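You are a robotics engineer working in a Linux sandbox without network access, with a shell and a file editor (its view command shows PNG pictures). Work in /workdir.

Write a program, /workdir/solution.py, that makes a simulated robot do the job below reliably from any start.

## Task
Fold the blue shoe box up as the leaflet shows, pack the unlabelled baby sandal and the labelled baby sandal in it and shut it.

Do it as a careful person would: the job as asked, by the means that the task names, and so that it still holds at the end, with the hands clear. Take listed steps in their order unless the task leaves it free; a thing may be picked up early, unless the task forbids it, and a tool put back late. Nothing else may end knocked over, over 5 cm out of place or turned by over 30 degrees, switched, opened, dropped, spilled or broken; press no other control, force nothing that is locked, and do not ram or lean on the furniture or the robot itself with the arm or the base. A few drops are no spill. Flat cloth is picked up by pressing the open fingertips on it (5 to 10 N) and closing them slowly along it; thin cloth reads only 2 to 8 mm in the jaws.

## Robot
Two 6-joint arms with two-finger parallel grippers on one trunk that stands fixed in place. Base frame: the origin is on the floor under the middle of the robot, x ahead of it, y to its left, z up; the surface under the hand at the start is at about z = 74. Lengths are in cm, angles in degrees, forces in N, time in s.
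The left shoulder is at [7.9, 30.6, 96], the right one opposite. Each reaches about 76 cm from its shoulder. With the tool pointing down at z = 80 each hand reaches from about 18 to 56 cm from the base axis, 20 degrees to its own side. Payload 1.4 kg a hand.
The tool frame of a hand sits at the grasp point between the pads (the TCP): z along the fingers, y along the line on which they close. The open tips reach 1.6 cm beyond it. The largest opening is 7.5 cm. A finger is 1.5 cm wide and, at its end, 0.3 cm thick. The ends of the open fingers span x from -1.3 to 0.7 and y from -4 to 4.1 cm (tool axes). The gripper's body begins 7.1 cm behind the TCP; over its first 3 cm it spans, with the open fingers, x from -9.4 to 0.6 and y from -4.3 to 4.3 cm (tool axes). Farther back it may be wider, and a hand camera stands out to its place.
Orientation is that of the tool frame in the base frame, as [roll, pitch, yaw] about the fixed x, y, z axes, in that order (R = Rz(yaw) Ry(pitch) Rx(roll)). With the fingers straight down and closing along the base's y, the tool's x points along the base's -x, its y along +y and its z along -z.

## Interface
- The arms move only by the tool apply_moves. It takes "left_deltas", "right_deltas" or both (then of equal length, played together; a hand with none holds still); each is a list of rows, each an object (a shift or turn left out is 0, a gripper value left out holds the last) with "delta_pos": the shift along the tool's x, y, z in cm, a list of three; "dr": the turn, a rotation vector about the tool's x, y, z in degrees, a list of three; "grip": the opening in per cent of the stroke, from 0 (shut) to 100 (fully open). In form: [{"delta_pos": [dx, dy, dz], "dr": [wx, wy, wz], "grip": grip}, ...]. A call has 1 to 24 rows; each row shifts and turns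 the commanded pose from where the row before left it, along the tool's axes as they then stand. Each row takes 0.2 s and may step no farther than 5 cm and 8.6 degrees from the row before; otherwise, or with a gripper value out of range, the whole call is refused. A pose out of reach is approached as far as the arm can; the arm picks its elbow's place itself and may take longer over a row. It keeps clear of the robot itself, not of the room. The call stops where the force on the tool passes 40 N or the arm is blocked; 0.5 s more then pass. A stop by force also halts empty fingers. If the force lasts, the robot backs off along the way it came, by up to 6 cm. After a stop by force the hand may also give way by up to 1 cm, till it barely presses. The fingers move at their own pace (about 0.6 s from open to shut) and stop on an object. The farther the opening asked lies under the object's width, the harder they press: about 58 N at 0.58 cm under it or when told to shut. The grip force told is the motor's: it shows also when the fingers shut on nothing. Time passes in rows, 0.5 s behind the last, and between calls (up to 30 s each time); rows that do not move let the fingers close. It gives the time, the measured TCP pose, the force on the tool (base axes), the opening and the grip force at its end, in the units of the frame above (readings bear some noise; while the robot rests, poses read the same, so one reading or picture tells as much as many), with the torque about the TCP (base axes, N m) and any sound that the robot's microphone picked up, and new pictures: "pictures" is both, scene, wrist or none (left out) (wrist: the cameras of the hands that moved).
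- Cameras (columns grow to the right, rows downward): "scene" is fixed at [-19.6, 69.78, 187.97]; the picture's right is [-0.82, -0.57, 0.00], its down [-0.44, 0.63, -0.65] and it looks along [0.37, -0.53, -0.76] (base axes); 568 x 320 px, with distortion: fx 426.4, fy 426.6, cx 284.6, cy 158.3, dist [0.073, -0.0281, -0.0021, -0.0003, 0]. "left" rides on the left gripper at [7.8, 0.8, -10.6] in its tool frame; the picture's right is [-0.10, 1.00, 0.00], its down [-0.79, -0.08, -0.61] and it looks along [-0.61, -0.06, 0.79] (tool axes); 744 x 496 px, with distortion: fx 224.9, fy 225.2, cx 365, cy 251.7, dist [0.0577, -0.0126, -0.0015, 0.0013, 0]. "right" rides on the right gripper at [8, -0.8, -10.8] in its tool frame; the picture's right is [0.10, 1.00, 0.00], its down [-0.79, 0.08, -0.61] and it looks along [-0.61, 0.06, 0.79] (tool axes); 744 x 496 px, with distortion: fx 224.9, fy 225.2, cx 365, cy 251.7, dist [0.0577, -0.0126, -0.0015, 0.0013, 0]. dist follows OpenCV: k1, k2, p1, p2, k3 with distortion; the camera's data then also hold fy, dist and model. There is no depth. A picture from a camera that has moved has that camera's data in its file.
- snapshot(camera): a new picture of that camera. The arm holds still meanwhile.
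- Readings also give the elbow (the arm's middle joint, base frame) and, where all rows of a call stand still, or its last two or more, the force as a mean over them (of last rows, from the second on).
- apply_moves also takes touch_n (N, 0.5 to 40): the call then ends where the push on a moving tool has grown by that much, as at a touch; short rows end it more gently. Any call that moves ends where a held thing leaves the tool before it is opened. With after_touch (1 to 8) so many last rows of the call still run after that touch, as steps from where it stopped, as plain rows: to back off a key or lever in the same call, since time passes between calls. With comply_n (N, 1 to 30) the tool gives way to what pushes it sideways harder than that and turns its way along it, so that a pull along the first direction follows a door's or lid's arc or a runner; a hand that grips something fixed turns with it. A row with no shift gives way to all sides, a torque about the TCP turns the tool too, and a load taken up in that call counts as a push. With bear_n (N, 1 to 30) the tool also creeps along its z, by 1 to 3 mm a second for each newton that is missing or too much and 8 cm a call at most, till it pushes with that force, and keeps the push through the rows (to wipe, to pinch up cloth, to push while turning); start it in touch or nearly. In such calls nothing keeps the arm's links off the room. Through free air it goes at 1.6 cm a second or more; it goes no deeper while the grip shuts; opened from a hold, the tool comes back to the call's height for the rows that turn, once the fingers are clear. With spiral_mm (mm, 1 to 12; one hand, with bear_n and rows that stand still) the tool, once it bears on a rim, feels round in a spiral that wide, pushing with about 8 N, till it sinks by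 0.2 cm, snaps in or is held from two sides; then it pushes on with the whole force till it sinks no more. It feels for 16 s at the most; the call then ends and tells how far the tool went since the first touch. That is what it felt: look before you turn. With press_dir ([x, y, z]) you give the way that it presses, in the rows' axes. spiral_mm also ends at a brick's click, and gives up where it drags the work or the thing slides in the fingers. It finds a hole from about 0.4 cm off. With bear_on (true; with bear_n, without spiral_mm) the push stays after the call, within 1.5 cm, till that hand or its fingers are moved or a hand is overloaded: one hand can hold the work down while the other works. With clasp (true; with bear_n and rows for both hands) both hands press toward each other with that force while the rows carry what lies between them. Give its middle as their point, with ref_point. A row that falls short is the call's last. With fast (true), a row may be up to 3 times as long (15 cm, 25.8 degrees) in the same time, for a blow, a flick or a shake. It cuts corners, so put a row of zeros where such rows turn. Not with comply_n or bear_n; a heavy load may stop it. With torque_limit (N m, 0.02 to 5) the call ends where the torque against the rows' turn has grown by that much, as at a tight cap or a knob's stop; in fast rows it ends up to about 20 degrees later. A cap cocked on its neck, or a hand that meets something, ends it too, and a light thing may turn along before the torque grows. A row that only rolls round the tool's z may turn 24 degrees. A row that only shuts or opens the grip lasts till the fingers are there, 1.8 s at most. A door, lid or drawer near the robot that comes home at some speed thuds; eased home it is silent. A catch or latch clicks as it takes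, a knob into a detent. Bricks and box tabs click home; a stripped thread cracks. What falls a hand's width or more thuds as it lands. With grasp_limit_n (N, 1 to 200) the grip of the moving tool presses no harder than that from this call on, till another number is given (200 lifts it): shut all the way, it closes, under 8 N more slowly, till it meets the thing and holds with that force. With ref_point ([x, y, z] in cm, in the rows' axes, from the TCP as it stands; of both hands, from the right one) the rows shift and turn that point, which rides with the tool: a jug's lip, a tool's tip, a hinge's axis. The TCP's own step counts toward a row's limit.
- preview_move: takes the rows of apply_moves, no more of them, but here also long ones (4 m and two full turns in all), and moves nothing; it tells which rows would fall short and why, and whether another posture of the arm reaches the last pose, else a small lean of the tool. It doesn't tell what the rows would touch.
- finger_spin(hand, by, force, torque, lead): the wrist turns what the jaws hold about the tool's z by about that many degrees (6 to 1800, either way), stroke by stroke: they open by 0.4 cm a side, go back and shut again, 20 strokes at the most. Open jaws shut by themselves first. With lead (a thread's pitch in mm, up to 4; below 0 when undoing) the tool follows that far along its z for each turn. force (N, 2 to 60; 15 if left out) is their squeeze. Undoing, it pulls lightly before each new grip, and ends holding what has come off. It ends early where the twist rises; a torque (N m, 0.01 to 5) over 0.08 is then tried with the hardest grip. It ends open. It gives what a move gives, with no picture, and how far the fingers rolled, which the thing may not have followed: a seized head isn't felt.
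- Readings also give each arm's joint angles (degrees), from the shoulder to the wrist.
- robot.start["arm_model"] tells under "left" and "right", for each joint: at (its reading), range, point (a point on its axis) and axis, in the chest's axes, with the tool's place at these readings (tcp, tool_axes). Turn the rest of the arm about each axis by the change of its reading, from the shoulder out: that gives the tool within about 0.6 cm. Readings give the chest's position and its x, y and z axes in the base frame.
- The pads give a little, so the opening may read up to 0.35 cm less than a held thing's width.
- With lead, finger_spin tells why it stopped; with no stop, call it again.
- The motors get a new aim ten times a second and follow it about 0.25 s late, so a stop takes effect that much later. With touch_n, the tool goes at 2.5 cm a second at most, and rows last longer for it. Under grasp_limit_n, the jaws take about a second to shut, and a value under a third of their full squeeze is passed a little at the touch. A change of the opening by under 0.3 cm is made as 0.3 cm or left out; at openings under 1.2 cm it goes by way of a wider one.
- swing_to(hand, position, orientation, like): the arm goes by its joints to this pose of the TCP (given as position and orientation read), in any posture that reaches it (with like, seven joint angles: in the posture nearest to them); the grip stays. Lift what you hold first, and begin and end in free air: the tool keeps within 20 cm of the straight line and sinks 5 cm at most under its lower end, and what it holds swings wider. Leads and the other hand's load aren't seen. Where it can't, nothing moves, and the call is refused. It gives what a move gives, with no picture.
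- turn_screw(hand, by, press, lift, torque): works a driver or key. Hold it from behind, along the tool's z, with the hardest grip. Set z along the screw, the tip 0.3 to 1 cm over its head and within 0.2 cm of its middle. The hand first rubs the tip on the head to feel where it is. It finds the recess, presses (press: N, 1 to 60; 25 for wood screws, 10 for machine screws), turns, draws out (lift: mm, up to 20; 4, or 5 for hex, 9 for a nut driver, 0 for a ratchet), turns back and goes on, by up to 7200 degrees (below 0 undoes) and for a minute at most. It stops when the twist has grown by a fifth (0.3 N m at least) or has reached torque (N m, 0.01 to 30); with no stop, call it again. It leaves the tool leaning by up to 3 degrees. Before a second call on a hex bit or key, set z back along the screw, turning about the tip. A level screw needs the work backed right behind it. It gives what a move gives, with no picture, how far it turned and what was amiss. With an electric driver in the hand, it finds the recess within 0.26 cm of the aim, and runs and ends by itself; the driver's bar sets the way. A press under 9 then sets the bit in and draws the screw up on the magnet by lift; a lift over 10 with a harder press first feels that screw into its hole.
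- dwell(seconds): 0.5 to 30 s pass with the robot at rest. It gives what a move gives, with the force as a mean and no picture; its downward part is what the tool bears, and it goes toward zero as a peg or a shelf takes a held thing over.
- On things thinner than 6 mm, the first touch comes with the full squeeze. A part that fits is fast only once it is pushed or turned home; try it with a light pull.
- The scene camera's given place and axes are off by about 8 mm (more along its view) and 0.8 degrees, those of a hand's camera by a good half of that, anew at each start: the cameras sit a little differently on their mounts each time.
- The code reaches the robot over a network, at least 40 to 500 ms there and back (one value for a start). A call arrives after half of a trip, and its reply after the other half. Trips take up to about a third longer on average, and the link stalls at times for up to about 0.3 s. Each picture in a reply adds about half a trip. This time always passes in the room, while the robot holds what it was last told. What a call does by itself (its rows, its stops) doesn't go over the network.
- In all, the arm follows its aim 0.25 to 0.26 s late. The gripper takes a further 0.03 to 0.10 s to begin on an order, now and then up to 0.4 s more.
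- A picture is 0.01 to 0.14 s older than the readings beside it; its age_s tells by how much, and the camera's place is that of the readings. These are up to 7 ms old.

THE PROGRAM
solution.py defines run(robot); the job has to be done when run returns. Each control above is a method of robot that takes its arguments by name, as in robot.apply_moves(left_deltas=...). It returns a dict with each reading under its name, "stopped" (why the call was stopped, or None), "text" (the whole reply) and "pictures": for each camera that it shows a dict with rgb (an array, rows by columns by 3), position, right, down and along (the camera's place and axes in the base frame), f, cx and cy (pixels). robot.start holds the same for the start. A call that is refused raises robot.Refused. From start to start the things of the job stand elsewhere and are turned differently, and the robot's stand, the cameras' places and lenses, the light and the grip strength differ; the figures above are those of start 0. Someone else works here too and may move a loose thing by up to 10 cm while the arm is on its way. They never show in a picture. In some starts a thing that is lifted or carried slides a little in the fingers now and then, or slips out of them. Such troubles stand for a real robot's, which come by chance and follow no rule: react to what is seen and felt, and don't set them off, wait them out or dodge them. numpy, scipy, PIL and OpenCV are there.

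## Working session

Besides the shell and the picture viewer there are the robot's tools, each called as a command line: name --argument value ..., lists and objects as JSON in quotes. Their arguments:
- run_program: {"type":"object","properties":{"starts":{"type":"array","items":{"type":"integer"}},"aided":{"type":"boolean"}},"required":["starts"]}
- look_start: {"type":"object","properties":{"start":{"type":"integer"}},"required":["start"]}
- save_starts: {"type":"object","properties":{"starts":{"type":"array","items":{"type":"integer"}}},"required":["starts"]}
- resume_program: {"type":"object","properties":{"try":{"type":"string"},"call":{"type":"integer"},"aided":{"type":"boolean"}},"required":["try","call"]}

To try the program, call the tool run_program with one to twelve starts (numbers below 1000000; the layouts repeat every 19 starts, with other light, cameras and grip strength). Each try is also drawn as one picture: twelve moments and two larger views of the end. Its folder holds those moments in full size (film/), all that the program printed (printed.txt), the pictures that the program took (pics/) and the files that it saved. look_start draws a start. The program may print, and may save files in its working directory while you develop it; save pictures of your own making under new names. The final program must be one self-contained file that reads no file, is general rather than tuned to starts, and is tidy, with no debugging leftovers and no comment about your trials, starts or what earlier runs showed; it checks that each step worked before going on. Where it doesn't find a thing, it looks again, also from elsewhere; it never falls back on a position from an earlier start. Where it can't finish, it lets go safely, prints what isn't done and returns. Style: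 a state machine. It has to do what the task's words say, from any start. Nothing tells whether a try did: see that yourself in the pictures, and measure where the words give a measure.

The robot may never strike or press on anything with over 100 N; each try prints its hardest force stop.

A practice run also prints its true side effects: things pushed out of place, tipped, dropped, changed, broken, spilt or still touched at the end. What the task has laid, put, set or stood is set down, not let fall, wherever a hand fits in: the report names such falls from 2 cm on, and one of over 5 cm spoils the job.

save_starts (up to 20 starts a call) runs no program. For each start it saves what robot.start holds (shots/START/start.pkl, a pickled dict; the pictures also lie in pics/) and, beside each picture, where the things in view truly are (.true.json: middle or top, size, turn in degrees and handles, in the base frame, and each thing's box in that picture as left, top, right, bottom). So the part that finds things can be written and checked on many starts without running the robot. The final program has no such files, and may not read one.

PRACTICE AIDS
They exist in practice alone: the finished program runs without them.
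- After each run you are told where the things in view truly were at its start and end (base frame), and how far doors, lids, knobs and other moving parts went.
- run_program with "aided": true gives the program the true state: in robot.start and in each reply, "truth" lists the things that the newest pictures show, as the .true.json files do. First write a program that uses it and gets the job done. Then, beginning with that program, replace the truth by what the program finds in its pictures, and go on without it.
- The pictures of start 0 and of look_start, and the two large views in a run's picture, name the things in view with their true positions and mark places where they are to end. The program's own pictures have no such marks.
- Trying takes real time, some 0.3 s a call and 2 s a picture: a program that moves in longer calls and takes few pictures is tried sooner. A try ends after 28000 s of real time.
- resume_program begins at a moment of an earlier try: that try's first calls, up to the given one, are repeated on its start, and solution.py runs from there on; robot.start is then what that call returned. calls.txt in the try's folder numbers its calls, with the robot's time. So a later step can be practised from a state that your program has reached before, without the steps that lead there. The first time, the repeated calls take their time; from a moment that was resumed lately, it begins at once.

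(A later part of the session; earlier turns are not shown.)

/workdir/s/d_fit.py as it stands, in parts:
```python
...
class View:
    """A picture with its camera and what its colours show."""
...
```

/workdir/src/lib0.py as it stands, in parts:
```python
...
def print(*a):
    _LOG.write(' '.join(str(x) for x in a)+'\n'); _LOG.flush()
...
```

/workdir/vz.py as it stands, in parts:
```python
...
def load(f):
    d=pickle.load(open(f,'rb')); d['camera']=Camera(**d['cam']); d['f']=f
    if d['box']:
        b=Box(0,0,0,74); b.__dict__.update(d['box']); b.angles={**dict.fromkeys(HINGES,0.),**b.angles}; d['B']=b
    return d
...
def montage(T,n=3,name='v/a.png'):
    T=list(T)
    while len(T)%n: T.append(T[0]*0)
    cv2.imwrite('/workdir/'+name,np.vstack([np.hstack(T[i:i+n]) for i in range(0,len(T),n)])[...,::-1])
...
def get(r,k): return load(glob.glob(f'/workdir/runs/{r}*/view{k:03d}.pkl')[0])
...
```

```bash
cd /workdir; cat s/c_model.py s/d_fit.py
```

```text
# ---------------------------------------------------------------- cameras

class Camera:
    def __init__(self, p, R, lens, size):
        self.p, self.R, self.lens, self.size = p, R, lens, size

    @classmethod
    def of(cls, shot):
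        lens = vec(shot['f'], shot['fy'], shot['cx'], shot['cy'], *shot['dist'])
        R = np.column_stack([shot['right'], shot['down'], shot['along']])
        return cls(vec(*shot['position']), R, lens, shot['rgb'].shape[1::-1])

    def mirrored(self):
        lens = self.lens.copy()
        lens[2], lens[7] = self.size[0] - 1 - lens[2], -lens[7]
        return Camera(FLIP @ self.p, FLIP @ self.R * vec(-1, 1, 1), lens, self.size)

    def moved(self, change):
        return Camera(self.p + change[:3], from_rotvec(change[3:6]) @ self.R, self.lens, self.size)

    def on(self, p, R):
        """This camera, carried by a frame with the pose p, R."""
        return Camera(p + R @ self.p, R @ self.R, self.lens, self.size)

    def within(self, p, R):
        """This camera, expressed in a frame with the pose p, R."""
        return self.on(-R.T @ p, R.T)

    def project(self, points):
        fx, fy, cx, cy, k1, k2, p1, p2, k3 = self.lens
        local = (points - self.p) @ self.R
        x, y = np.moveaxis(local[..., :2] / np.maximum(local[..., 2:], 1e-3), -1, 0)
        r2 = np.minimum(x * x + y * y, 4.5)
        gain = 1 + r2 * (k1 + r2 * (k2 + r2 * k3))
        return np.stack([(x * gain + 2 * p1 * x * y + p2 * (r2 + 2 * x * x)) * fx + cx,
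                         (y * gain + 2 * p2 * x * y + p1 * (r2 + 2 * y * y)) * fy + cy], -1)

    def rays(self, pixels):
        fx, fy, cx, cy = self.lens[:4]
        matrix = np.array([[fx, 0, cx], [0, fy, cy], [0, 0, 1]])
        flat = cv2.undistortPointsIter(np.asarray(pixels, float).reshape(-1, 1, 2), matrix,
                                       self.lens[4:], None, None, (3, 30, 1e-7)).reshape(-1, 2)
        return np.column_stack([flat, np.ones(len(flat))]) @ self.R.T


# ---------------------------------------------------------------- the box

CARD = 0.17


def both_halves(*corners):
    return list(corners) + [(-x, y) for x, y in corners[::-1]]


def make_panels():
    """Name: (parent, outward direction, corners) on the flat blank; the hinge is at corner 0.

    The base's hinge is the edge on which the tray tips forward.
    """
    panels = {
        'base': (None, (0, 1), both_halves((8.62, -9.05), (8.62, 9.06))),
        'front wall': ('base', (0, -1), both_halves((8.6, -9.05), (8.6, -15.7))),
        'wall top': ('front wall', (0, -1), both_halves((8.35, -15.7), (8.35, -16.3))),
        'inner wall': ('wall top', (0, -1), both_halves((8.35, -16.3), (8.0, -22.8))),
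        'back wall': ('base', (0, 1), both_halves((8.6, 9.06), (8.6, 15.72))),
        'lid': ('back wall', (0, 1), both_halves((8.23, 15.72), (8.23, 32.98))),
        'flap': ('lid', (0, 1), both_halves((7.9, 32.98), (6.7, 38.9)))}
    side = [(8.62, -8.73), (15.3, -8.73), (15.3, 8.73), (8.62, 8.73)]
    ear = [(8.9, 8.76), (15.2, 8.76), (15.2, 12.95), (14.35, 14.76), (8.9, 14.76)]
    wing = [(8.23, 16.15), (9.4, 16.45), (10.6, 17.3), (11.8, 18.6), (13.0, 20.4), (14.2, 22.7),
            (14.2, 30.2), (8.23, 32.6)]
    for name, sx in (('near', -1), ('far', 1)):
        panels[name + ' side'] = ('base', (sx, 0), [(sx * x, y) for x, y in side])
        panels[name + ' wing'] = ('lid', (sx, 0), [(sx * x, y) for x, y in wing])
        for end, sy in (('front', -1), ('back', 1)):
            panels['%s %s ear' % (name, end)] = (name + ' side', (0, sy),
                                                 [(sx * x, sy * y) for x, y in ear])
    return panels


class Panel:
    def __init__(self, parent, out, corners):
        self.parent = parent
        self.corners = np.column_stack([corners, np.zeros(len(corners))])
        self.hinge = self.corners[0]
        self.axis = np.cross(vec(*out, 0), UP)
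        sides = np.roll(self.corners, -1, 0) - self.corners
        lengths = np.linalg.norm(sides, axis=1)
        normals = np.cross(sides / lengths[:, None], UP)
        self.normals = normals * np.sign(normals[0] @ (self.hinge - self.corners.mean(0)))
        self.limits = (self.normals * self.corners).sum(1)
        marks = [(corner + side * part, normal)
                 for corner, side, normal, length in zip(self.corners, sides, self.normals, lengths)
                 if length > 1.1 for part in sweep(0.4, length - 0.4, 0.6) / length]
        self.rim, self.rim_normals = map(np.array, zip(*marks))
        spots = np.mgrid[-15:16:2, -22:39:2, 0:1].reshape(3, -1).T
        self.spots = spots[self.covers(spots)]

    def covers(self, points):
        return (points @ self.normals.T <= self.limits).all(1)

    def distances(self, frame, origin, rays):
        """How many ray lengths from the origin each ray meets this panel, if at all."""
        p, R = frame
        origin, rays = R.T @ (origin - p), rays @ R
        far = -origin[2] / (rays[:, 2] + 1e-12)
        return np.where(self.covers(origin + rays * far[:, None]) & (far > 0), far, np.inf)


PANELS = {name: Panel(*spec) for name, spec in make_panels().items()}
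HINGES = list(PANELS)
ON_TABLE = UP * CARD / 2, np.eye(3)


def cut_rim(name):
    """Which points of a panel's rim lie on a cut edge, not on a crease."""
    panel = PANELS[name]
    joined = [other for key, other in PANELS.items() if key == panel.parent or other.parent == name]
    return ~np.any([other.covers(panel.rim + 0.1 * panel.rim_normals) for other in joined], 0)


CUT_RIMS = {name: cut_rim(name) for name in PANELS}


def panel_frames(angles):
    """The pose of each panel in the box frame."""
    frames = {}
    for name, panel in PANELS.items():
        p, R = frames.get(panel.parent, ON_TABLE)
        turn = from_rotvec(panel.axis * angles[name])
        frames[name] = p + R @ (panel.hinge - turn @ panel.hinge), R @ turn
    return frames


def carries(hinge, name):
    return name is not None and (name == hinge or carries(hinge, PANELS[name].parent))


def card_spots(angles):
    """Points spread over all the card, in the box frame."""
    return np.vstack([p + PANELS[name].spots @ R.T for name, (p, R) in panel_frames(angles).items()])


class Box:
    """Where the box stands and how far each hinge is folded."""

    def __init__(self, x, y, yaw, table):
        self.origin, self.yaw = vec(x, y, table), yaw
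        self.angles = dict.fromkeys(HINGES, 0.0)

    @property
    def axes(self):
        return rot_z(self.yaw)

    def at(self, *place):
        return self.origin + self.axes @ np.ravel(place)

    @property
    def place(self):
        return np.r_[self.origin[:2], self.yaw]

    def put(self, place):
        *self.origin[:2], self.yaw = place

    def local(self, points):
        return (points - self.origin) @ self.axes

    def top(self):
        return card_spots(self.angles)[:, 2].max()

    def on_panel(self, name, x, y, angles=None, flat=None):
        """Where a point of the blank is, and the axes of its panel, while one panel lies flat."""
        frames = panel_frames({**self.angles, **(angles or {})})
        (p, R), (p0, R0) = frames[name], frames.get(flat, ON_TABLE)
        return self.at(R0.T @ (p + R @ vec(x, y, 0) - p0) + UP * CARD / 2), self.axes @ R0.T @ R

# ---------------------------------------------------------------- seeing the box

class View:
    """A picture with its camera and what its colours show."""

    def __init__(self, rgb, camera):
        self.rgb, self.camera = rgb, camera
        red, green, blue = np.moveaxis(rgb.astype(np.float32), 2, 0)
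        self.plain = blue - red
        self.ratio = self.plain / (blue + red + 12)
        self.green = (green > 1.04 * red + 2) & (green > 1.3 * blue + 3)
        self.lime = self.green & (green > 1.8 * blue + 8)
        self.table = (self.plain < -14 - 0.05 * (blue + red)) & ~self.green
        self.filled = cv2.morphologyEx(cv2.GaussianBlur(self.ratio, (0, 0), 0.8), cv2.MORPH_CLOSE,
                                       cv2.getStructuringElement(cv2.MORPH_ELLIPSE, (9, 9)))
        self.stripes = cv2.GaussianBlur((self.filled - self.ratio) * (self.filled > 0.2), (0, 0), 1.3)
        rows, columns = np.indices(red.shape)
        gripper = (rows > 215) & (abs(columns - camera.lens[2]) < rows - 140)
        self.ground = np.float32((self.filled < 0.16) & (self.table | ~gripper | (red > 105)))
        card = (self.filled > 0.25) & ((green < 0.78 * blue + 3) | (self.ratio < 0.25))
        self.votes = np.select([card, self.green, self.table, red > 90], np.float32([1, 0, -1, -0.4]))

    def at(self, image, points):
        """The image's values where it shows these points, 0 where it does not."""
        values = sample(image.astype(np.float32), self.camera.project(points))
        return np.nan_to_num(values) * ((points - self.camera.p) @ self.camera.R[:, 2] > 3)


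def sample(image, pixels):
    pixels = pixels.astype(np.float32)
    return cv2.remap(image, pixels[..., 0], pixels[..., 1], cv2.INTER_LINEAR,
                     borderMode=cv2.BORDER_CONSTANT, borderValue=np.nan)


def nearest_card(frames, origin, rays):
    return np.min([PANELS[name].distances(frame, origin, rays)
                   for name, frame in frames.items()], 0)


def rim_points(camera, name, frame):
    """A panel's rim, the way across it in the picture and whether a raised cut face shows."""
    (p, R), panel = frame, PANELS[name]
    points, outs = p + panel.rim @ R.T, panel.rim_normals @ R.T
    rays = points - camera.p
    across = np.cross(rays, np.cross(outs, R[:, 2]))
    across *= (np.sign((across * outs).sum(1)) / (np.linalg.norm(across, axis=1) + 1e-9))[:, None]
    faces = (rays * outs).sum(1) < -0.3 * np.linalg.norm(rays, axis=1)
    return points, across, faces & CUT_RIMS[name] & (points[:, 2] > 1), np.full(len(rays), name)


def image_normals(camera, points, across):
    along = camera.project(points + 0.01 * np.cross(across, points - camera.p) / 20)
    pixels = camera.project(points)
    normals = (along - pixels)[:, ::-1] * vec(1, -1)
    normals /= np.linalg.norm(normals, axis=1, keepdims=True) + 1e-12
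    sense = np.sign(((camera.project(points + 0.01 * across) - pixels) * normals).sum(1))
    return pixels, normals * sense[:, None]


def visible_edges(camera, frames):
    """Points on the outline, and on cut edges before other card: which are which, and whose."""
    rims = [rim_points(camera, name, frame) for name, frame in frames.items()]
    points, across, cut, owners = (np.concatenate(part) for part in zip(*rims))
    rays = points - camera.p
    beside = rays + across * 0.02 * np.linalg.norm(rays, axis=1, keepdims=True)
    outline = np.isinf(nearest_card(frames, camera.p, beside))
    cut &= nearest_card(frames, camera.p, rays) > 0.97
    keep = (outline | cut) & (rays @ camera.R[:, 2] > 3)
    points = points + across * (outline * CARD / 2)[:, None]
    return points[keep], across[keep], outline[keep], owners[keep]


def find_edges(view, pixels, normals, outline, reach):
    """How far along each normal the blue ends or a cut edge crosses it, and whether it does."""
    steps, gap = np.arange(-reach - 4, reach + 4.01, 0.5), 6
    scan = pixels[:, None] + steps[:, None] * normals[:, None]
    plain, filled, ground, stripes = (sample(level, scan) for level in
                                      (view.plain, view.filled, view.ground, view.stripes))
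    drop = plain[:, gap - 2:-gap - 2] - plain[:, gap + 2:2 - gap]
    drop *= (filled[:, :-2 * gap] > 0.25) & (ground[:, 2 * gap:] > 0.5)
    strength = np.nan_to_num(np.where(outline[:, None], drop, 80 * stripes[:, gap:-gap]))
    strength *= np.exp(-0.5 * (steps[gap:-gap] / (0.8 * reach)) ** 2)
    best, rows = strength.argmax(1), np.arange(len(drop))
    window = plain[rows[:, None], best[:, None] + np.arange(2 * gap + 1)]
    share = np.clip((window - window[:, -1:]) / (window[:, :1] - window[:, -1:] + 1e-6), 0, 1)
    offsets = steps[best] + 0.5 * np.where(outline, share.sum(1) - 0.5, gap)
    return offsets, (strength[rows, best] > 8) & np.isfinite(offsets)


NEAR_REACHES, FAR_REACHES = (20, 14, 8, 5, 3, 3), (40, 30, 20, 14, 8, 5, 3, 3)


def score_of(fit):
    return fit.score


class Fit:
    """Camera pose and hinge angles that lay the box's edges on a picture.

    The camera is in the box frame; `spread` is the covariance of its shift and turn, and
    `slack` tells how far each hinge may be from its given angle.
    """

    def __init__(self, view, camera, angles, spread, slack, reaches):
        prior = np.diag([0] * 6 + [slack.get(name, 0.3) ** -2 for name in HINGES])
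        prior[:6, :6] = np.linalg.inv(spread)
        self.change, self.score = np.zeros(len(prior)), -np.inf
        self.good = self.sure = False
        for reach in (*reaches, None):
            self.camera = camera.moved(self.change)
            self.angles = {name: angles[name] + more for name, more in zip(HINGES, self.change[6:])}
            if reach:
                self.refine(view, prior, reach)

    def refine(self, view, prior, reach):
        camera, frames = self.camera, panel_frames(self.angles)
        points, across, outline, owners = visible_edges(camera, frames)
        if not len(points):
            return
        pixels, normals = image_normals(camera, points, across)
        offsets, found = find_edges(view, pixels, normals, outline, reach)
        inside, outside = sample(view.votes, pixels + normals * vec(-4, 4)[:, None, None])
        wrong = (~found & np.where(outline, (inside < -0.3) | (outside > 0.5),
                                   inside * outside > 0.5)).sum()
        self.score = -np.inf
        self.good, self.sure = (found.sum() > max(40, times * wrong) for times in (2, 3.5))
        self.count, self.wrong = found.sum(), wrong  # dev
        if found.sum() < 10:
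            return
        points, pixels, normals = points[found], pixels[found], normals[found]
        offsets, owners = offsets[found], owners[found]
        slope = np.column_stack([((camera.project(points + 1e-3 * e) - pixels) * normals).sum(1)
                                 for e in np.eye(3)]) / 1e-3
        columns = [-slope, -np.radians(np.cross(points - camera.p, slope))]
        for name in HINGES:
            (p, R), panel = frames[name], PANELS[name]
            motion = np.radians(np.cross(R @ panel.axis, points - p - R @ panel.hinge))
            columns.append((motion * slope).sum(1)
                           * np.isin(owners, [n for n in PANELS if carries(name, n)]))
        jacobian, scale, step = np.column_stack(columns), max(reach / 5, 0.6), 0 * self.change
        for _ in range(4):
            misses = jacobian @ step - offsets
            weights = 1 / (scale ** 2 + misses ** 2)
            self.sureness = jacobian.T @ (jacobian * weights[:, None]) + prior
            step = step - np.linalg.solve(self.sureness, jacobian.T @ (weights * misses)
                                          + prior @ (self.change + step))
        self.change = self.change + step
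        squares = np.minimum((jacobian @ step - offsets) ** 2, 4)
        self.error = np.sqrt(squares.mean())  # dev
        self.score = (1 - squares / 4).sum() - wrong - self.change @ prior @ self.change / 2


def best_places(views, angles, table, xs, ys, yaws):
    """For each yaw the best of these places of the box, in the order of their votes."""
    spots, results = card_spots(angles), []
    origins = np.stack(np.meshgrid(xs, ys, [table]), -1).reshape(-1, 1, 3)
    for yaw in yaws:
        points = origins + spots @ rot_z(yaw).T
        votes = sum(view.at(view.votes, points) for view in views).mean(1)
        results.append((votes.max(), (*origins[votes.argmax(), 0, :2], yaw)))
    return [place for _, place in sorted(results, reverse=True)]


# ---------------------------------------------------------------- calibrating the arms

OPEN_TIPS = np.array([[0.7, 3.9, 1.45], [0.7, -3.9, 1.45]])


def find_fingertip(bright, guess):
    """The pixel of a dark fingertip's point near the guess, or None."""
    x0, y0 = int(guess[0]) - 24, int(guess[1]) - 24
    patch = cv2.GaussianBlur(bright[y0:y0 + 48, x0:x0 + 48].astype(np.float32), (0, 0), 0.6)
    patch = cv2.resize(patch, None, fx=4, fy=4, interpolation=cv2.INTER_CUBIC)
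    dark = np.percentile(patch[-24:], 12)
    behind = cv2.dilate(cv2.medianBlur(np.clip(patch, 0, 255).astype(np.uint8), 9),
                        np.ones((25, 25)))
    mask = patch < dark + np.maximum(0.5 * (behind - dark), 14)
    count, labels, stats, _ = cv2.connectedComponentsWithStats(mask.astype(np.uint8))
    rising = [k for k in range(1, count) if stats[k, 1] + stats[k, 3] == 192 and stats[k, 4] > 500]
    if not rising:
        return None
    finger = max(rising, key=lambda k: stats[k, 4])
    top = stats[finger, 1]
    columns = np.nonzero(labels[top + 4:top + 24] == finger)[1]
    if not (8 < top < 160 and 200 < len(columns) < 900):
        return None
    return vec(x0 + (columns.mean() + 0.5) / 4 - 0.5, y0 + top / 4 - 0.5)


class Calibration:
    """Finds joint offsets, camera mounts and the table's height from views of the flat blank."""

    LIKELY = vec(1.2, 3, 3, 3.5, 2, 3.5, 0.45, 0.45, 0.45, 0.45, 0.45, 0.45)
    VIEW_NOISE = np.diag(vec(0.15, 0.15, 0.12, 0.25, 0.25, 0.17) ** 2)

    def __init__(self, arms):
        self.errors = {hand: np.zeros(12) for hand in SIDE}
        self.mounts, self.brightest, self.views, self.places, self.table = {}, {}, [], [], 74.0
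        for hand in SIDE:
            rgb, camera = arms.seen(arms.robot.start['pictures'][arms.real(hand)])
            start = arms.reflect(read_pose(arms.robot.start, arms.real(hand)))
            self.mounts[hand], self.brightest[hand] = camera.within(*start), rgb.max(2)

    def camera(self, hand, joints, errors=None):
        errors = self.errors[hand] if errors is None else errors
        return self.mounts[hand].moved(errors[6:]).on(*forward(hand, joints + errors[:6]))

    def add_view(self, hand, joints, rgb):
        """Takes in a view of the blank at its latest place, made with open jaws."""
        view, flat = View(rgb, self.camera(hand, joints)), dict.fromkeys(HINGES, 0)
        around = self.places[-1][:, None] + np.outer((1, 1, 2), np.arange(-7.5, 8, 1.5))
        guesses = best_places([view], flat, self.table, *around)[:3]
        fit = max((Fit(view, view.camera.within(vec(x, y, self.table), rot_z(yaw)), flat,
                       np.diag(vec(3, 3, 3, 8, 8, 8) ** 2), {}, FAR_REACHES)
                   for x, y, yaw in guesses + self.places[-1:]), key=score_of)
        self.brightest[hand] = np.maximum(self.brightest[hand], rgb.max(2))
        if fit.good and fit.score > 60:
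            spread = 4 * np.linalg.inv(fit.sureness)[:6, :6] + self.VIEW_NOISE
            self.views.append((hand, joints, len(self.places) - 1, fit.camera,
                               np.linalg.inv(np.linalg.cholesky(spread))))
        return fit  # dev

    def solve(self):
        """Tells whether the latest views agree; those that do not are dropped."""
        tips = {hand: [find_fingertip(self.brightest[hand], pixel)
                       for pixel in self.mounts[hand].project(OPEN_TIPS)] for hand in SIDE}

        def unpack(values):
            return dict(zip(SIDE, values[:24].reshape(2, 12))), values[24], values[25:].reshape(-1, 3)

        def misses(values):
            errors, table, places = unpack(values)
            parts = [[(table - 74) / 0.3], ((places - self.places) / vec(10, 10, 30)).ravel()]
            for hand in SIDE:
                expected = self.mounts[hand].moved(errors[hand][6:]).project(OPEN_TIPS)
                parts += [errors[hand] / self.LIKELY]
                parts += [(a - b) / 0.4 for a, b in zip(expected, tips[hand]) if b is not None]
            for hand, joints, index, seen, weight in self.views:
                x, y, yaw = places[index]
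                camera = self.camera(hand, joints, errors[hand]).within(vec(x, y, table), rot_z(yaw))
                parts.append(weight @ np.r_[camera.p - seen.p, to_rotvec(camera.R @ seen.R.T)])
            return np.concatenate(parts)

        guess = np.r_[self.errors['left'], self.errors['right'], self.table, np.ravel(self.places)]
        guess = least_squares(misses, guess, method='lm', ftol=1e-3).x
        best = least_squares(misses, guess, loss='soft_l1', f_scale=2, x_scale='jac', ftol=1e-3)
        latest = [view[0] for view in self.views if view[2] == len(self.places) - 1]
        self.residuals = np.linalg.norm(best.fun[len(best.fun) - 6 * len(self.views):].reshape(-1, 6), axis=1)  # dev
        if min(map(latest.count, SIDE)) < 2 or abs(best.fun[-6 * len(latest):]).mean() > 1.5:
            del self.views[len(self.views) - len(latest):]
            return False
        self.errors, self.table, places = unpack(best.x)
        self.places = list(places)
        return True
```

```bash
cd /workdir; for n in 11 12 13; do echo == $n; ls runs/090_start$n | head -5; done; grep -n "" runs/090_start11/log.txt | sed -n '/front/,$p' | tail -60 | cut -c1-220
```

```text
== 11
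ajar_far5.ck
ajar_front10.ck
ajar_near7.ck
calibrate2.ck
calls.txt
== 12
ajar_far5.ck
ajar_far7.ck
ajar_front12.ck
ajar_near9.ck
back14.ck
== 13
ajar_far5.ck
ajar_front10.ck
ajar_near7.ck
back12.ck
calibrate2.ck
59:CHECKPOINT front9 486.6 
60:look 27 r 488.8 298/42 e1.2  WT=-4 IW=4 | dA IW=4 WT=-4 NS=6 NBE=5 box (37.9 -13.1 0.7) err (0.2 -0.9 -0.3)
61:look 28 r 491.3 250/2 e1.0  FW=3 WT=-5 | dA WT=-5 NS=6 NBE=5 box (38.2 -13.1 0.3) err (0.5 -0.9 -0.7)
62:look 29 r 493.9 310/15 e0.7   | dA WT=-5 NS=6 NBE=5 box (38.2 -13.0 -0.2) err (0.5 -0.8 -1.2)
63:## pinched 498.3 r (-4.9 -9.2 4.6) lag (-0.2 0.1 -0.1) w 0.17 (37.7 -12.2 1.0 0.0) NFE=85 NS=82 NBE=88 FFE=85 FBE=88 FS=84
64:## bent 511.9 r (-5.3 -12.0 3.6) lag (0.3 0.2 -0.1) w 0.17 (36.8 -13.5 5.0 36.0) NFE=81 NS=80 FW=36 NBE=88 FFE=84 FBE=88 FS=84
65:look 30 r 518.9 253/1 e0.8  FW=20 WT=-4 | dA WT=-5 NS=6 NBE=5 box (37.3 -12.4 3.6) err (0.7 -0.9 -1.4)
66:CHECKPOINT ajar_front10 518.9 
67:look 31 l 525.7 251/24 e1.0   | dA WT=-5 NS=6 NBE=5 box (37.9 -12.7 3.6) err (1.3 -1.2 -1.4)
68:## held 17 529.8 l (-0.7 4.8 0.2) lag (-4.3 6.6 -6.3) w 0.0 (36.6 -11.5 5.0 0.0) NFE=81 NS=82 FW=17 NBE=88 FFE=84 FBE=88 FS=84
69:look 32 r 531.5 207/5 e1.1  FW=22 WT=-7 | dA WT=-8 NS=6 FW=5 NBE=5 box (37.2 -12.5 4.5) err (0.6 -1.0 -0.5)
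70:## lifted 538.2 r (-4.2 -16.4 9.3) lag (-0.1 0.3 0.1) w 0.0 (36.6 -11.5 5.0 0.0) NFE=81 IW=6 WT=7 NS=82 FW=47 NBE=88 FFE=84 FBE=88 FS=84
71:## roll 72 35 541.7 r (-3.9 -9.6 11.4) lag (-0.1 0.5 0.0) w 5.99 (36.6 -11.5 5.0 0.0) NFE=88 IW=6 WT=7 NS=79 FW=82 NBE=88 FFE=88 FBE=88 FS=84
72:## roll 87 55 545.0 r (-3.8 -5.3 10.2) lag (-0.2 0.4 -0.4) w 7.48 (36.6 -11.5 5.0 0.0) NFE=101 IW=14 WT=30 NS=79 FW=92 NBE=88 FFE=109 FBE=88 FS=83
73:## roll 87 92 548.5 r (-3.8 -4.0 7.8) lag (-0.3 -0.2 -1.1) w 7.48 (36.7 -11.5 5.0 0.0) NFE=105 IW=27 WT=50 NS=82 FW=92 NBE=88 FFE=108 FBE=88 FS=83
74:## roll 88 128 552.3 r (-3.8 -4.2 6.2) lag (-0.2 -0.3 -2.4) w 4.98 (36.7 -11.5 5.0 0.0) NFE=101 IW=74 WT=25 NS=83 FW=92 NBE=88 FFE=102 FBE=88 FS=83
75:CHECKPOINT rolled11 555.2 
76:!! STOP 556.8 stopped in row 3 (right hand): the held thing left the tool; the commanded pose is now the measured one [] lock_front:1357<front:1767
77:## lock 3 559.9 r (-4.2 -7.7 4.2) lag (-1.2 -0.6 -0.2) w 3.0 (36.7 -11.5 5.0 0.0) NFE=90 IW=110 WT=34 NS=86 FW=89 NBE=88 FFE=90 FBE=88 FS=86
78:## lock 1.6 562.3 r (-4.3 -8.2 4.1) lag (-1.2 -0.1 -0.7) w 1.65 (36.7 -11.5 5.0 0.0) NFE=90 IW=117 WT=45 NS=87 FW=90 NBE=88 FFE=90 FBE=88 FS=87
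79:## lock 0 564.0 r (-4.3 -8.5 4.1) lag (-1.2 0.2 -0.7) w 0.67 (36.7 -11.5 5.0 0.0) NFE=90 IW=125 WT=55 NS=88 FW=90 NBE=88 FFE=90 FBE=88 FS=88
80:!! STOP 565.9 stopped in row 6 (right hand): the force on the tool passed its limit at 40 N (the readings are from after the stop); the commanded pose is now the measured one [] lock_front:1360<front:1767
81:## TROUBLE FRONT: a move ended early: stopped in row 6 (right hand): the force on the tool passed its limit at 40 N (the readings are from after the stop); the commanded pose is now the measured one 565.9 (36.6 -11.5 
82:   at require:23 < recover:298 < play:282 < follow:304 < work:1353
83:CHECKPOINT front12 580.1 lost
84:look 33 r 583.2 223/49 e0.6  | dA IW=-71 WT=-34 FW=-30 box (37.6 -13.4 6.7) err (0.8 -0.8 -1.3)
85:look 34 r 590.6 178/109 e0.6 BAD  | dA IW=-71 WT=-34 NS=6 FW=-30 NBE=5 FBE=4 (36.8 -12.6 8.0 0.0)
86:## TROUBLE FRONT: the box is not where it was 590.6 (36.8 -12.6 8.0 0.0) NFE=88 IW=72 WT=27 NS=82 FW=52 NBE=88 FFE=86 FBE=88 FS=88
87:   at require:23 < look:1016 < take:1276 < place_blank:1166 < front:1752
88:CHECKPOINT front13 601.9 lost
89:look 35 r 604.9 226/57 e0.5  | dA IW=-71 WT=-34 FW=-30 NBE=4 box (37.6 -13.4 6.8) err (0.8 -0.8 -1.2)
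90:look 36 r 612.6 175/110 e0.6 BAD  | dA IW=-71 WT=-34 NS=6 FW=-30 NBE=5 FBE=4 (36.8 -12.6 8.0 0.0)
91:## TROUBLE FRONT: the box is not where it was 612.6 (36.8 -12.6 8.0 0.0) NFE=88 IW=72 WT=27 NS=82 FW=52 NBE=88 FFE=86 FBE=88 FS=88
92:   at require:23 < look:1016 < take:1276 < place_blank:1166 < front:1752
93:HALT 612.6 NFE=88 IW=72 WT=27 NS=82 FW=52 NBE=88 FFE=86 FBE=88 FS=88
```

```bash
cd /workdir; sed -n '/CHECKPOINT pack/,$p' runs/090_start12/log.txt | cut -c1-220 | head -60; echo; sed -n '/CHECKPOINT pack/,$p' runs/090_start13/log.txt | cut -c1-220 | head -50
```

```text
CHECKPOINT pack18 881.3 
look 52 r 885.1 262/4 e0.8   | dA IW=-5 WT=6 NBE=5 FWi=4 box (39.4 -9.7 -30.0) err (-0.9 -1.0 -1.0)
## contents [] 885.1 r (39.1 -8.9 15.3) lag (-0.0 -0.1 -0.1) w 7.5 (40.3 -8.7 -29.0 0.0) U(38.5 34.0 2.6 1.0 0.0) L(64.2 -45.3 2.6 76.0 0.0)
## sandal [38.1 33.9 74.2] -0 a70 894.9 l (37.9 34.0 12.5) lag (0.1 -0.1 0.2) w 7.45 (40.3 -8.7 -29.0 0.0) U(38.5 34.0 2.6 1.0 0.0) L(64.2 -45.3 2.6 76.0 0.0)
## around 898.0 l (38.2 33.9 2.3) lag (-0.1 0.0 -0.3) w 7.45 (40.3 -8.7 -29.0 0.0) U(38.5 34.0 2.6 1.0 0.0) L(64.2 -45.3 2.6 76.0 0.0)
## lifted 902.9 l (37.9 33.8 10.4) lag (0.1 0.2 0.3) w 4.42 (40.3 -8.7 -29.0 0.0) U(38.5 33.9 10.8 1.0 0.0) L(64.2 -45.3 2.6 76.0 0.0)
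look 56 l 910.7 233/17 e0.6   | dA IW=-5 WT=6 NBE=5 FWi=4 box (39.7 -9.1 -30.1) err (-0.6 -0.4 -1.1)
## down 913.7 l (41.5 -6.0 2.6) lag (-0.4 0.3 -1.2) w 4.42 (40.2 -8.7 -29.0 0.0) U(42.2 -5.5 2.9 -29.0 0.0) L(64.2 -45.3 2.6 76.0 0.0)
look 57 r 925.0 255/1 e0.7   | dA IW=-5 WT=6 L=4 NBE=5 BW=-5 FWi=4 box (39.5 -9.7 -30.1) err (-0.7 -1.0 -1.1)
## contents [('(-0.2 4.5 0.0)', 174, 90)] 925.0 r (39.7 -9.1 15.4) lag (0.0 -0.0 -0.2) w 7.5 (40.2 -8.7 -29.0 0.0) U(42.2 -5.5 2.9 -29.0 0.0) L(64.2 -45.3 2.6 76.0 0.0)
## sandal [ 63.  -46.4  74.2] 78 a87 935.9 r (62.6 -45.3 13.2) lag (0.1 -0.1 -0.5) w 7.5 (40.2 -8.7 -29.0 0.0) U(42.2 -5.5 2.9 -29.0 0.0) L(64.2 -45.3 2.6 76.0 0.0)
## around 939.4 r (63.1 -46.4 2.8) lag (-0.0 -0.0 -0.6) w 7.5 (40.2 -8.7 -29.0 0.0) U(42.2 -5.5 2.9 -29.0 0.0) L(64.2 -45.3 2.6 76.0 0.0)
## lifted 943.8 r (62.9 -46.4 11.0) lag (0.2 0.1 -0.1) w 4.3 (40.2 -8.7 -29.0 0.0) U(42.2 -5.5 2.9 -29.0 0.0) L(64.1 -45.3 11.2 76.0 2.0)
look 61 r 947.8 246/12 e0.6   | dA IW=-5 WT=6 NBE=5 FWi=4 box (39.3 -9.5 -30.1) err (-0.9 -0.8 -1.1)
## down 950.8 r (37.9 -12.2 3.2) lag (-0.2 -0.3 -1.4) w 4.3 (40.2 -8.7 -29.0 0.0) U(42.2 -5.5 2.9 -29.0 0.0) L(39.3 -11.5 3.4 -32.0 17.0)
!! STOP 954.3 stopped in row 3 (right hand): the held thing left the tool; the commanded pose is now the measured one [] set_down:1568<stow:1628<pack:1845
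!! KEY 963.7 heard thud hover:1088
look 62 r 963.7 259/6 e0.7   | dA IW=-5 WT=6 L=4 NBE=5 BW=-4 FWi=4 box (39.3 -9.7 -30.0) err (-0.9 -1.0 -1.0)
## contents [('(-0.0 4.6 0.0)', 174, 90)] 963.7 r (39.3 -9.4 15.1) lag (0.1 -0.1 0.0) w 7.47 (40.2 -8.7 -29.0 0.0) U(42.2 -5.5 2.9 -29.0 0.0) L(26.8 -62.0 2.6 -12.0 0.0)
## TROUBLE PACK: a sandal is nowhere to be seen 983.4 (40.2 -8.7 -29.0 0.0) FL=67 IW=95 NW=86 WT=84 NFE=90 FW=90 NBE=87 FFE=90 NS=89 BW=30 FS=89 FBE=89 FWi=86
   at pack:1849 < work:1898
HALT 983.4 FL=67 IW=95 NW=86 WT=84 NFE=90 FW=90 NBE=87 FFE=90 NS=89 BW=30 FS=89 FBE=89 FWi=86

CHECKPOINT pack15 753.6 
look 45 r 757.4 247/7 e0.8   | dA FWi=5 NBE=5 box (39.8 -9.6 -29.8) err (-0.0 -0.4 0.2)
## contents [] 757.4 r (39.2 -9.0 15.4) lag (-0.2 -0.1 -0.2) w 7.5 (39.8 -9.2 -30.0 0.0) U(40.9 38.1 2.6 2.0 0.0) L(41.0 -51.7 2.6 0.0 0.0)
## sandal [36.9 39.1 74.2] -5 a86 767.4 l (39.6 38.7 12.5) lag (-0.1 -0.0 0.2) w 7.44 (39.8 -9.2 -30.0 0.0) U(40.9 38.1 2.6 2.0 0.0) L(41.0 -51.7 2.6 0.0 0.0)
## sandal [35.1 39.1 74.2] -9 a93 768.9 l (36.9 39.1 12.7) lag (0.0 0.0 0.1) w 7.44 (39.8 -9.2 -30.0 0.0) U(40.9 38.1 2.6 2.0 0.0) L(41.0 -51.7 2.6 0.0 0.0)
## around 772.5 l (35.3 39.2 2.2) lag (-0.1 -0.2 -0.2) w 7.44 (39.8 -9.2 -30.0 0.0) U(40.9 38.1 2.6 2.0 0.0) L(41.0 -51.7 2.6 0.0 0.0)
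## lifted 777.1 l (34.9 39.0 10.2) lag (0.1 0.2 0.5) w 3.84 (39.8 -9.2 -30.0 0.0) U(40.7 38.4 10.8 0.0 1.0) L(41.0 -51.7 2.6 0.0 0.0)
look 50 l 784.9 179/49 e0.7   | dA L=-4 FWi=5 NBE=5 box (39.9 -9.0 -30.1) err (0.1 0.2 -0.1)
## down 788.1 l (42.8 -5.9 3.8) lag (-1.3 -0.1 -2.3) w 3.76 (40.9 -9.9 -35.0 0.0) U(46.5 -8.2 6.6 -32.0 37.0) L(41.0 -51.7 2.6 0.0 0.0)
look 51 r 799.5 196/5 e0.7   | dA L=4 FWi=5 NBE=5 BW=-8 box (40.6 -10.5 -34.0) err (-0.3 -0.6 1.0)
## contents [('(5.2 7.0 0.0)', 196, 129)] 799.5 r (40.0 -8.9 15.4) lag (-0.1 -0.1 -0.2) w 7.5 (40.9 -9.9 -35.0 0.0) U(46.5 -8.5 6.5 -30.0 36.0) L(41.0 -51.7 2.6 0.0 0.0)
## sandal [ 40.4 -51.5  74.2] 179 a72 809.1 r (40.9 -51.3 12.4) lag (0.0 -0.2 0.3) w 7.5 (40.9 -9.9 -35.0 0.0) U(46.5 -8.5 6.5 -30.0 36.0) L(41.0 -51.7 2.6 0.0 0.0)
## around 812.9 r (40.7 -51.5 2.4) lag (-0.3 -0.2 -0.4) w 7.5 (40.9 -9.9 -35.0 0.0) U(46.5 -8.5 6.5 -30.0 36.0) L(41.0 -51.7 2.6 0.0 0.0)
## lifted 817.2 r (40.4 -51.3 10.2) lag (0.1 -0.1 0.5) w 4.44 (40.9 -9.9 -35.0 0.0) U(46.5 -8.5 6.5 -30.0 36.0) L(40.8 -51.2 10.4 0.0 1.0)
look 55 r 820.8 225/28 e0.6   | dA FWi=5 NBE=5 box (40.3 -10.0 -34.3) err (-0.6 -0.1 0.7)
## down 824.0 r (38.8 -12.4 2.5) lag (-0.1 -0.4 -0.7) w 4.44 (40.9 -9.9 -35.0 0.0) U(46.5 -8.5 6.5 -30.0 36.0) L(38.9 -12.4 2.9 -33.0 0.0)
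look 56 r 833.4 247/3 e0.8   | dA FWi=5 NBE=5 box (40.9 -10.0 -33.2) err (-0.2 -0.3 0.8)
## contents [('(-0.8 -2.9 0.0)', 179, 81), ('(4.8 7.1 0.0)', 15, 131)] 833.4 r (40.4 -10.0 15.4) lag (-0.0 -0.1 -0.2) w 7.5 (41.1 -9.7 -34.0 0.0) U(46.8 -7.9 6.5 -28.0 36.0) L(38.8 -12.4 2.9 -32.0 0.0)
CHECKPOINT shut16 833.4 
look 57 r 836.2 217/24 e1.0   | dA FWi=5 NBE=5 box (40.7 -9.9 -33.5) err (-0.4 -0.2 0.5)
look 58 l 841.4 402/19 e0.7  BW=33 | dA FWi=5 NBE=5 box (41.0 -9.2 -33.5) err (-0.1 0.5 0.5)
## half 849.7 l (-4.0 2.6 15.5) lag (-0.1 -0.4 0.0) w 0.0 (41.0 -9.9 -33.0 0.0) FL=66 IW=93 NW=86 WT=87 L=35 FW=90 NFE=90 FWi=80 FFE=90 NBE=90 NS=89 FS=89 BW=33 FBE=88
## lowered 853.5 l (-4.0 1.3 15.3) lag (-0.1 -0.9 -1.6) w 0.0 (40.5 -10.8 -31.0 0.0) FL=66 IW=93 NW=86 WT=87 L=35 FW=90 NFE=90 FWi=80 FFE=90 NBE=90 NS=89 FS=89 BW=90 FBE=90
look 59 r 853.5 267/41 e0.9   | dA L=17 FWi=11 box (40.2 -10.9 -30.6) err (-0.3 -0.1 0.4)
## TROUBLE SHUT: the lid is not under the fingers 853.5 (40.5 -10.8 -31.0 0.0) FL=66 IW=93 NW=86 WT=87 L=35 FW=90 NFE=90 FWi=80 FFE=90 NBE=90 NS=89 FS=89 BW=90 FBE=90
   at require:23 < tuck_flap:1461 < shut:1855 < work:1898
CHECKPOINT shut17 865.6 lost
look 60 r 869.2 242/46 e0.7  | dA FL=4 L=6 FWi=13 box (39.8 -12.9 -25.2) err (0.4 -0.4 -0.2)
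look 61 r 882.0 183/23 e1.1   | dA L=6 FWi=11 NBE=5 box (39.0 -12.6 -24.7) err (-0.4 -0.1 0.3)
look 62 l 887.4 458/16 e0.7  BW=34 L=15 | dA FWi=11 NBE=5 box (39.5 -12.0 -24.9) err (0.1 0.5 0.1)
## half 895.3 l (-3.9 1.9 16.6) lag (-0.1 -0.1 -0.6) w 0.0 (39.4 -12.6 -25.0 0.0) FL=65 IW=93 NW=86 WT=87 L=35 FW=90 NFE=90 FWi=80 FFE=90 NBE=90 NS=89 FS=89 BW=90 FBE=90
## lowered 899.0 l (-3.7 0.8 15.8) lag (-0.3 -0.3 -2.1) w 0.0 (39.0 -13.9 -22.0 0.0) FL=65 IW=93 NW=86 WT=87 L=35 FW=90 NFE=90 FWi=80 FFE=90 NBE=90 NS=89 FS=89 BW=90 FBE=90
look 63 r 899.0 237/52 e0.9   | dA L=17 FWi=12 box (38.6 -14.0 -21.4) err (-0.4 -0.1 0.6)
## TROUBLE SHUT: the lid is not under the fingers 899.0 (39.0 -13.9 -22.0 0.0) FL=65 IW=93 NW=86 WT=87 L=35 FW=90 NFE=90 FWi=80 FFE=90 NBE=90 NS=89 FS=89 BW=90 FBE=90
   at require:23 < tuck_flap:1461 < shut:1855 < work:1898
CHECKPOINT shut18 912.2 lost
look 64 r 915.8 251/42 e1.0  | dA  box (39.1 -15.9 -17.7) err (0.7 -0.2 -0.7)
look 65 r 928.7 212/25 e1.0   | dA FWi=12 NBE=5 box (37.9 -15.9 -16.7) err (-0.5 -0.2 0.3)
look 66 l 934.3 459/14 e0.8  BW=35 L=16 | dA FWi=12 NBE=5 box (38.5 -15.4 -16.9) err (0.1 0.3 0.1)
## half 942.4 l (-4.0 1.9 16.8) lag (-0.0 -0.1 -0.7) w 0.0 (38.4 -15.9 -17.0 0.0) FL=65 IW=93 NW=86 WT=87 L=35 FW=90 NFE=90 FWi=80 FFE=90 NBE=90 NS=89 FS=89 BW=90 FBE=90
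## lowered 946.1 l (-3.7 0.6 15.8) lag (-0.3 -0.1 -2.1) w 0.0 (38.3 -17.5 -13.0 0.0) FL=65 IW=93 NW=86 WT=87 L=35 FW=90 NFE=90 FWi=79 FFE=90 NBE=90 NS=89 FS=89 BW=90 FBE=90
look 67 r 946.1 239/38 e0.9   | dA L=17 FWi=12 box (37.7 -17.4 -13.1) err (-0.6 0.1 -0.1)
## TROUBLE SHUT: the lid is not under the fingers 946.1 (38.3 -17.5 -13.0 0.0) FL=65 IW=93 NW=86 WT=87 L=35 FW=90 NFE=90 FWi=79 FFE=90 NBE=90 NS=89 FS=89 BW=90 FBE=90
   at require:23 < tuck_flap:1461 < shut:1855 < work:1898
HALT 946.1 FL=65 IW=93 NW=86 WT=87 L=35 FW=90 NFE=90 FWi=79 FFE=90 NBE=90 NS=89 FS=89 BW=90 FBE=90
```

```bash
cd /workdir; cat vz.py | head -60; cat > t.py <<'E'
from vz import *
import cv2,numpy as np
ims=[]
for k in (46,47,48,49):
    import pickle
    d=pickle.load(open(f'runs/090_start13/view{k:03d}.pkl','rb')); print(k,d['hand'],d['where'],d['time'])
    ims.append(d['rgb'])
cv2.imwrite('v/a.png',np.vstack([np.hstack(ims[:2]),np.hstack(ims[2:])])[:,:,::-1])
E
python3 t.py
```

```text
import pickle,glob,cv2,numpy as np,sys,os
exec(''.join(open(f).read() for f in sorted(glob.glob('/workdir/s/[a-e]_*.py'))))
np.set_printoptions(precision=1,suppress=True,linewidth=170)
def short(k): return ''.join(w[0] for w in k.split()).upper() if k not in ('far wing', 'flap') else {'far wing': 'FWi', 'flap': 'FL'}[k]
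def fang(A): return ' '.join('%s=%.0f' % (short(k), v) for k, v in A.items() if abs(v) > 1.9)
def load(f):
    d=pickle.load(open(f,'rb')); d['camera']=Camera(**d['cam']); d['f']=f
    if d['box']:
        b=Box(0,0,0,74); b.__dict__.update(d['box']); b.angles={**dict.fromkeys(HINGES,0.),**b.angles}; d['B']=b
    return d
def draw(rgb,cam,angles,col=(255,255,0)):
    im=np.ascontiguousarray(rgb).copy()
    for n,(p,R) in panel_frames(angles).items():
        X=PANELS[n].rim@R.T+p; X=X[(X-cam.p)@cam.R[:,2]>2]
        for u in cam.project(X): cv2.circle(im,(int(round(u[0])),int(round(u[1]))),0,col,-1)
    return im
def montage(T,n=3,name='v/a.png'):
    T=list(T)
    while len(T)%n: T.append(T[0]*0)
    cv2.imwrite('/workdir/'+name,np.vstack([np.hstack(T[i:i+n]) for i in range(0,len(T),n)])[...,::-1])
def look(v,box,angles,slack,reaches=(20,14,8,5,3,3)):
    before=v.camera.within(box.origin,box.axes); swing = np.r_[np.radians(np.cross(UP, before.p)), UP] * 4
    spread = np.diag(vec(1.5, 1.5, 0.3, 0.5, 0.5, 0.1) ** 2) + np.outer(swing, swing)
    return Fit(v,before,angles,spread,{**{n:3 for n in HINGES if angles[n]},**slack},reaches)
def get(r,k): return load(glob.glob(f'/workdir/runs/{r}*/view{k:03d}.pkl')[0])
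def drawfit(v,cam,angles):
    im=np.ascontiguousarray(v.rgb).copy(); P,X,o,_=visible_edges(cam,panel_frames(angles)); u,n=image_normals(cam,P,X); off,fd=find_edges(v,u,n,o,3)
    for a,b,c in zip(u,o,fd): cv2.circle(im,(int(round(a[0])),int(round(a[1]))),1,((0,255,0) if b else (0,255,255)) if c else ((255,0,0) if b else (255,0,255)),-1)
    return im
46 left scout:1518<pack:1843 762.0
47 left scout:1518<pack:1843 764.6
48 left lift:1538<stow:1620<pack:1845 767.4
49 left lift:1538<stow:1620<pack:1845 768.9
```

View /workdir/v/a.png

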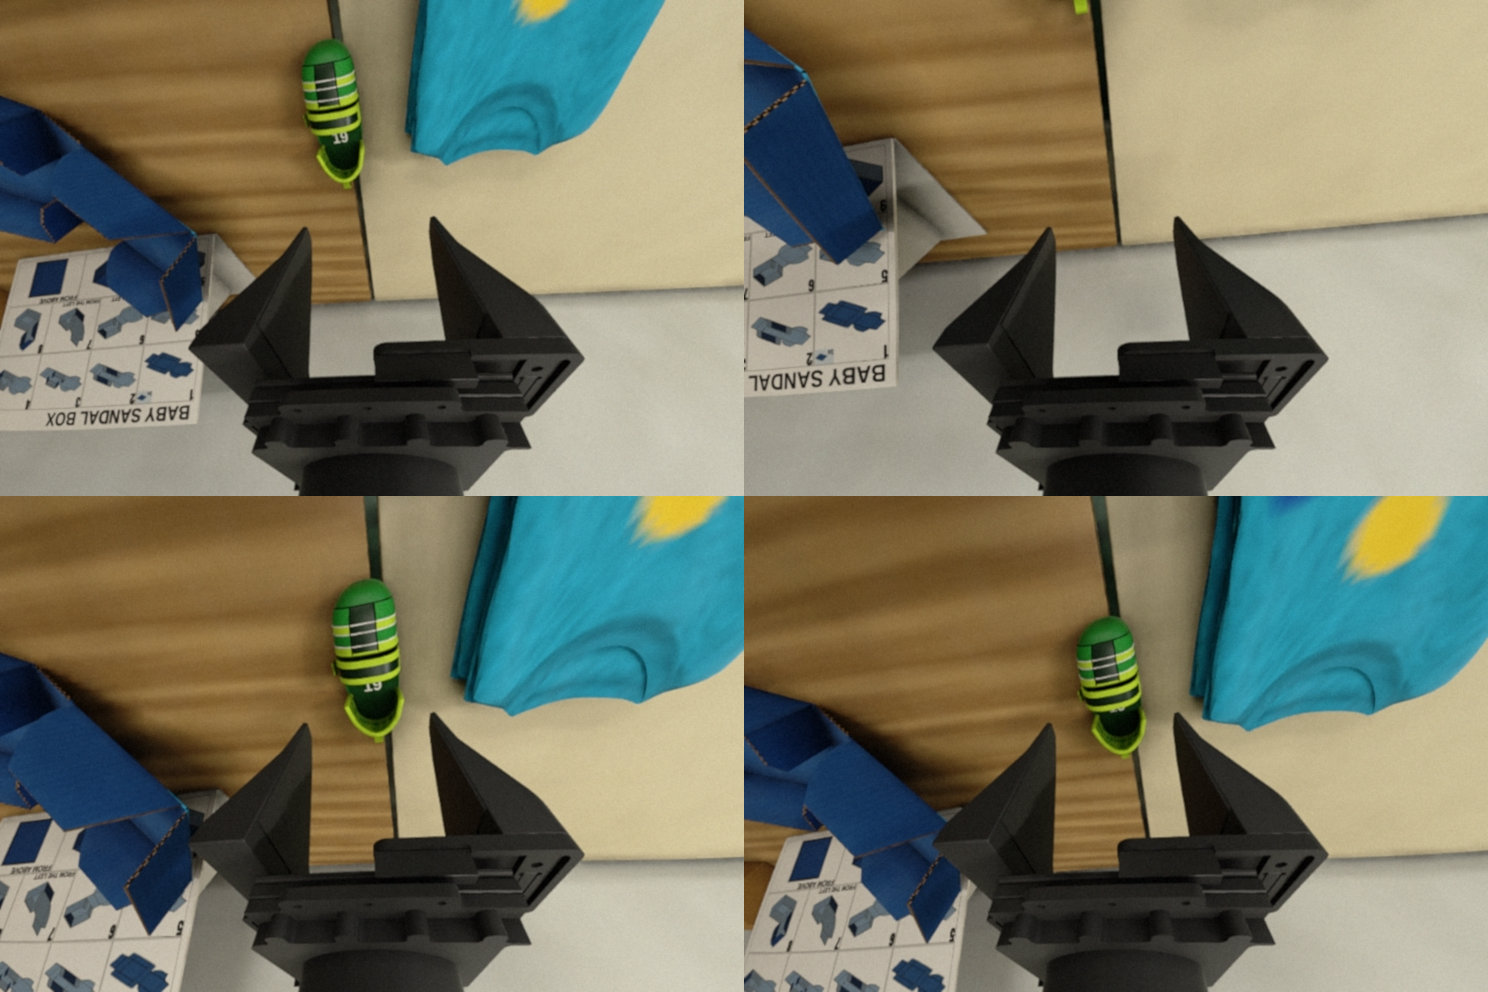

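```bash
cd /workdir; cat > t.py <<'E'
from vz import *
ims=[]
for k in (48,49):
    d=get('090_start13',k); v=View(d['rgb'],d['camera'])
    im=d['rgb'].copy(); im[v.green]=(255,0,255); im[v.lime]=(255,255,255)
    ims+= [cv2.resize(x[0:280,270:470],None,fx=2,fy=2,interpolation=0) for x in (d['rgb'],im)]
    print([tuple(d['rgb'][y,x]) for y,x in ((20,372),(40,374),(60,376),(300,392),(100,360),(200,372),(205,380))])
montage(ims,4)
import collections
n=collections.Counter()
for f in glob.glob('runs/*/view*.pkl'):
    if int(f.split('/')[1][:3])<75: continue
    d=pickle.load(open(f,'rb')); n[d.get('where','').split(':')[0]]+=1
print(n)
E
python3 t.py; grep -n "106.5" -B6 -A4 runs/090_start13/log.txt | cut -c1-200
```

```text
[(np.uint8(37), np.uint8(47), np.uint8(34)), (np.uint8(35), np.uint8(51), np.uint8(35)), (np.uint8(21), np.uint8(30), np.uint8(20)), (np.uint8(56), np.uint8(54), np.uint8(39)), (np.uint8(56), np.uint8(118), np.uint8(56)), (np.uint8(8), np.uint8(34), np.uint8(8)), (np.uint8(8), np.uint8(24), np.uint8(6))]
[(np.uint8(144), np.uint8(134), np.uint8(105)), (np.uint8(147), np.uint8(135), np.uint8(106)), (np.uint8(155), np.uint8(142), np.uint8(111)), (np.uint8(131), np.uint8(102), np.uint8(58)), (np.uint8(131), np.uint8(107), np.uint8(69)), (np.uint8(43), np.uint8(57), np.uint8(26)), (np.uint8(125), np.uint8(144), np.uint8(49))]
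Counter({'look': 720, 'scout': 166, 'locate': 61, 'lift': 55})
12-## scouted [(array([39.5, 39. , 74.1]), -1)] 79.5 l (54.1 40.2 21.2) lag (-0.1 -0.2 -0.0) w 7.48 (36.5 -8.3 -9.0 0.0) U(40.9 38.1 2.6 2.0 0.0) L(47.8 -47.5 2.6 -50.0 0.0)
13-## scouted [(array([ 47.9, -47.4,  74.1]), 129), (array([ 50.8, -48.4,  74.1]), 101)] 86.6 r (54.1 -40.1 21.3) lag (-0.1 0.1 -0.2) w 7.5 (36.5 -8.3 -9.0 0.0) U(40.9 38.1 2.6 2.0 0.0) L(47.8 -47.5 2
14-## sandal [ 47.5 -47.5  74.1] 132 a72 89.5 r (48.1 -47.2 12.9) lag (-0.2 -0.2 -0.2) w 7.5 (36.5 -8.3 -9.0 0.0) U(40.9 38.1 2.6 2.0 0.0) L(47.8 -47.5 2.6 -50.0 0.0)
15-## around 92.8 r (47.6 -47.4 2.3) lag (-0.0 -0.1 -0.4) w 7.5 (36.5 -8.3 -9.0 0.0) U(40.9 38.1 2.6 2.0 0.0) L(47.8 -47.5 2.6 -50.0 0.0)
16-## lifted 97.0 r (47.3 -47.3 4.4) lag (0.3 -0.1 0.7) w 4.44 (36.5 -8.3 -9.0 0.0) U(40.9 38.1 2.6 2.0 0.0) L(47.8 -47.2 5.0 -49.0 1.0)
17-## down 101.2 r (40.2 -52.0 2.0) lag (-0.3 0.1 -0.6) w 4.44 (36.5 -8.3 -9.0 0.0) U(40.9 38.1 2.6 2.0 0.0) L(40.7 -51.8 2.6 -1.0 0.0)
18:!! KEY 106.5 heard thud scout:1517
19-## scouted [(array([ 40.9, -51.7,  74.1]), 7)] 109.1 r (54.0 -40.1 21.3) lag (-0.0 0.1 -0.2) w 7.46 (36.5 -8.3 -9.0 0.0) U(40.9 38.1 2.6 2.0 0.0) L(41.0 -51.7 2.6 0.0 0.0)
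20-look 13 r 114.6 212/2 e0.5   | dA  box (36.5 -7.9 -8.8) err (0.0 0.4 0.2)
21-look 14 r 136.2 211/1 e0.6   | dA  box (39.4 -12.4 -0.9) err (-0.1 0.5 0.1)
22-calib 16 [1.4 2.7 2.1 1.4 0.9 1.2 1.1 1.6 1.5 1.7 2.1 1.2 1.2 1.4 1.6 1.7] 74.22 (39.6 -12.6 -1.0) err (0.1 0.3 -0.0)
```

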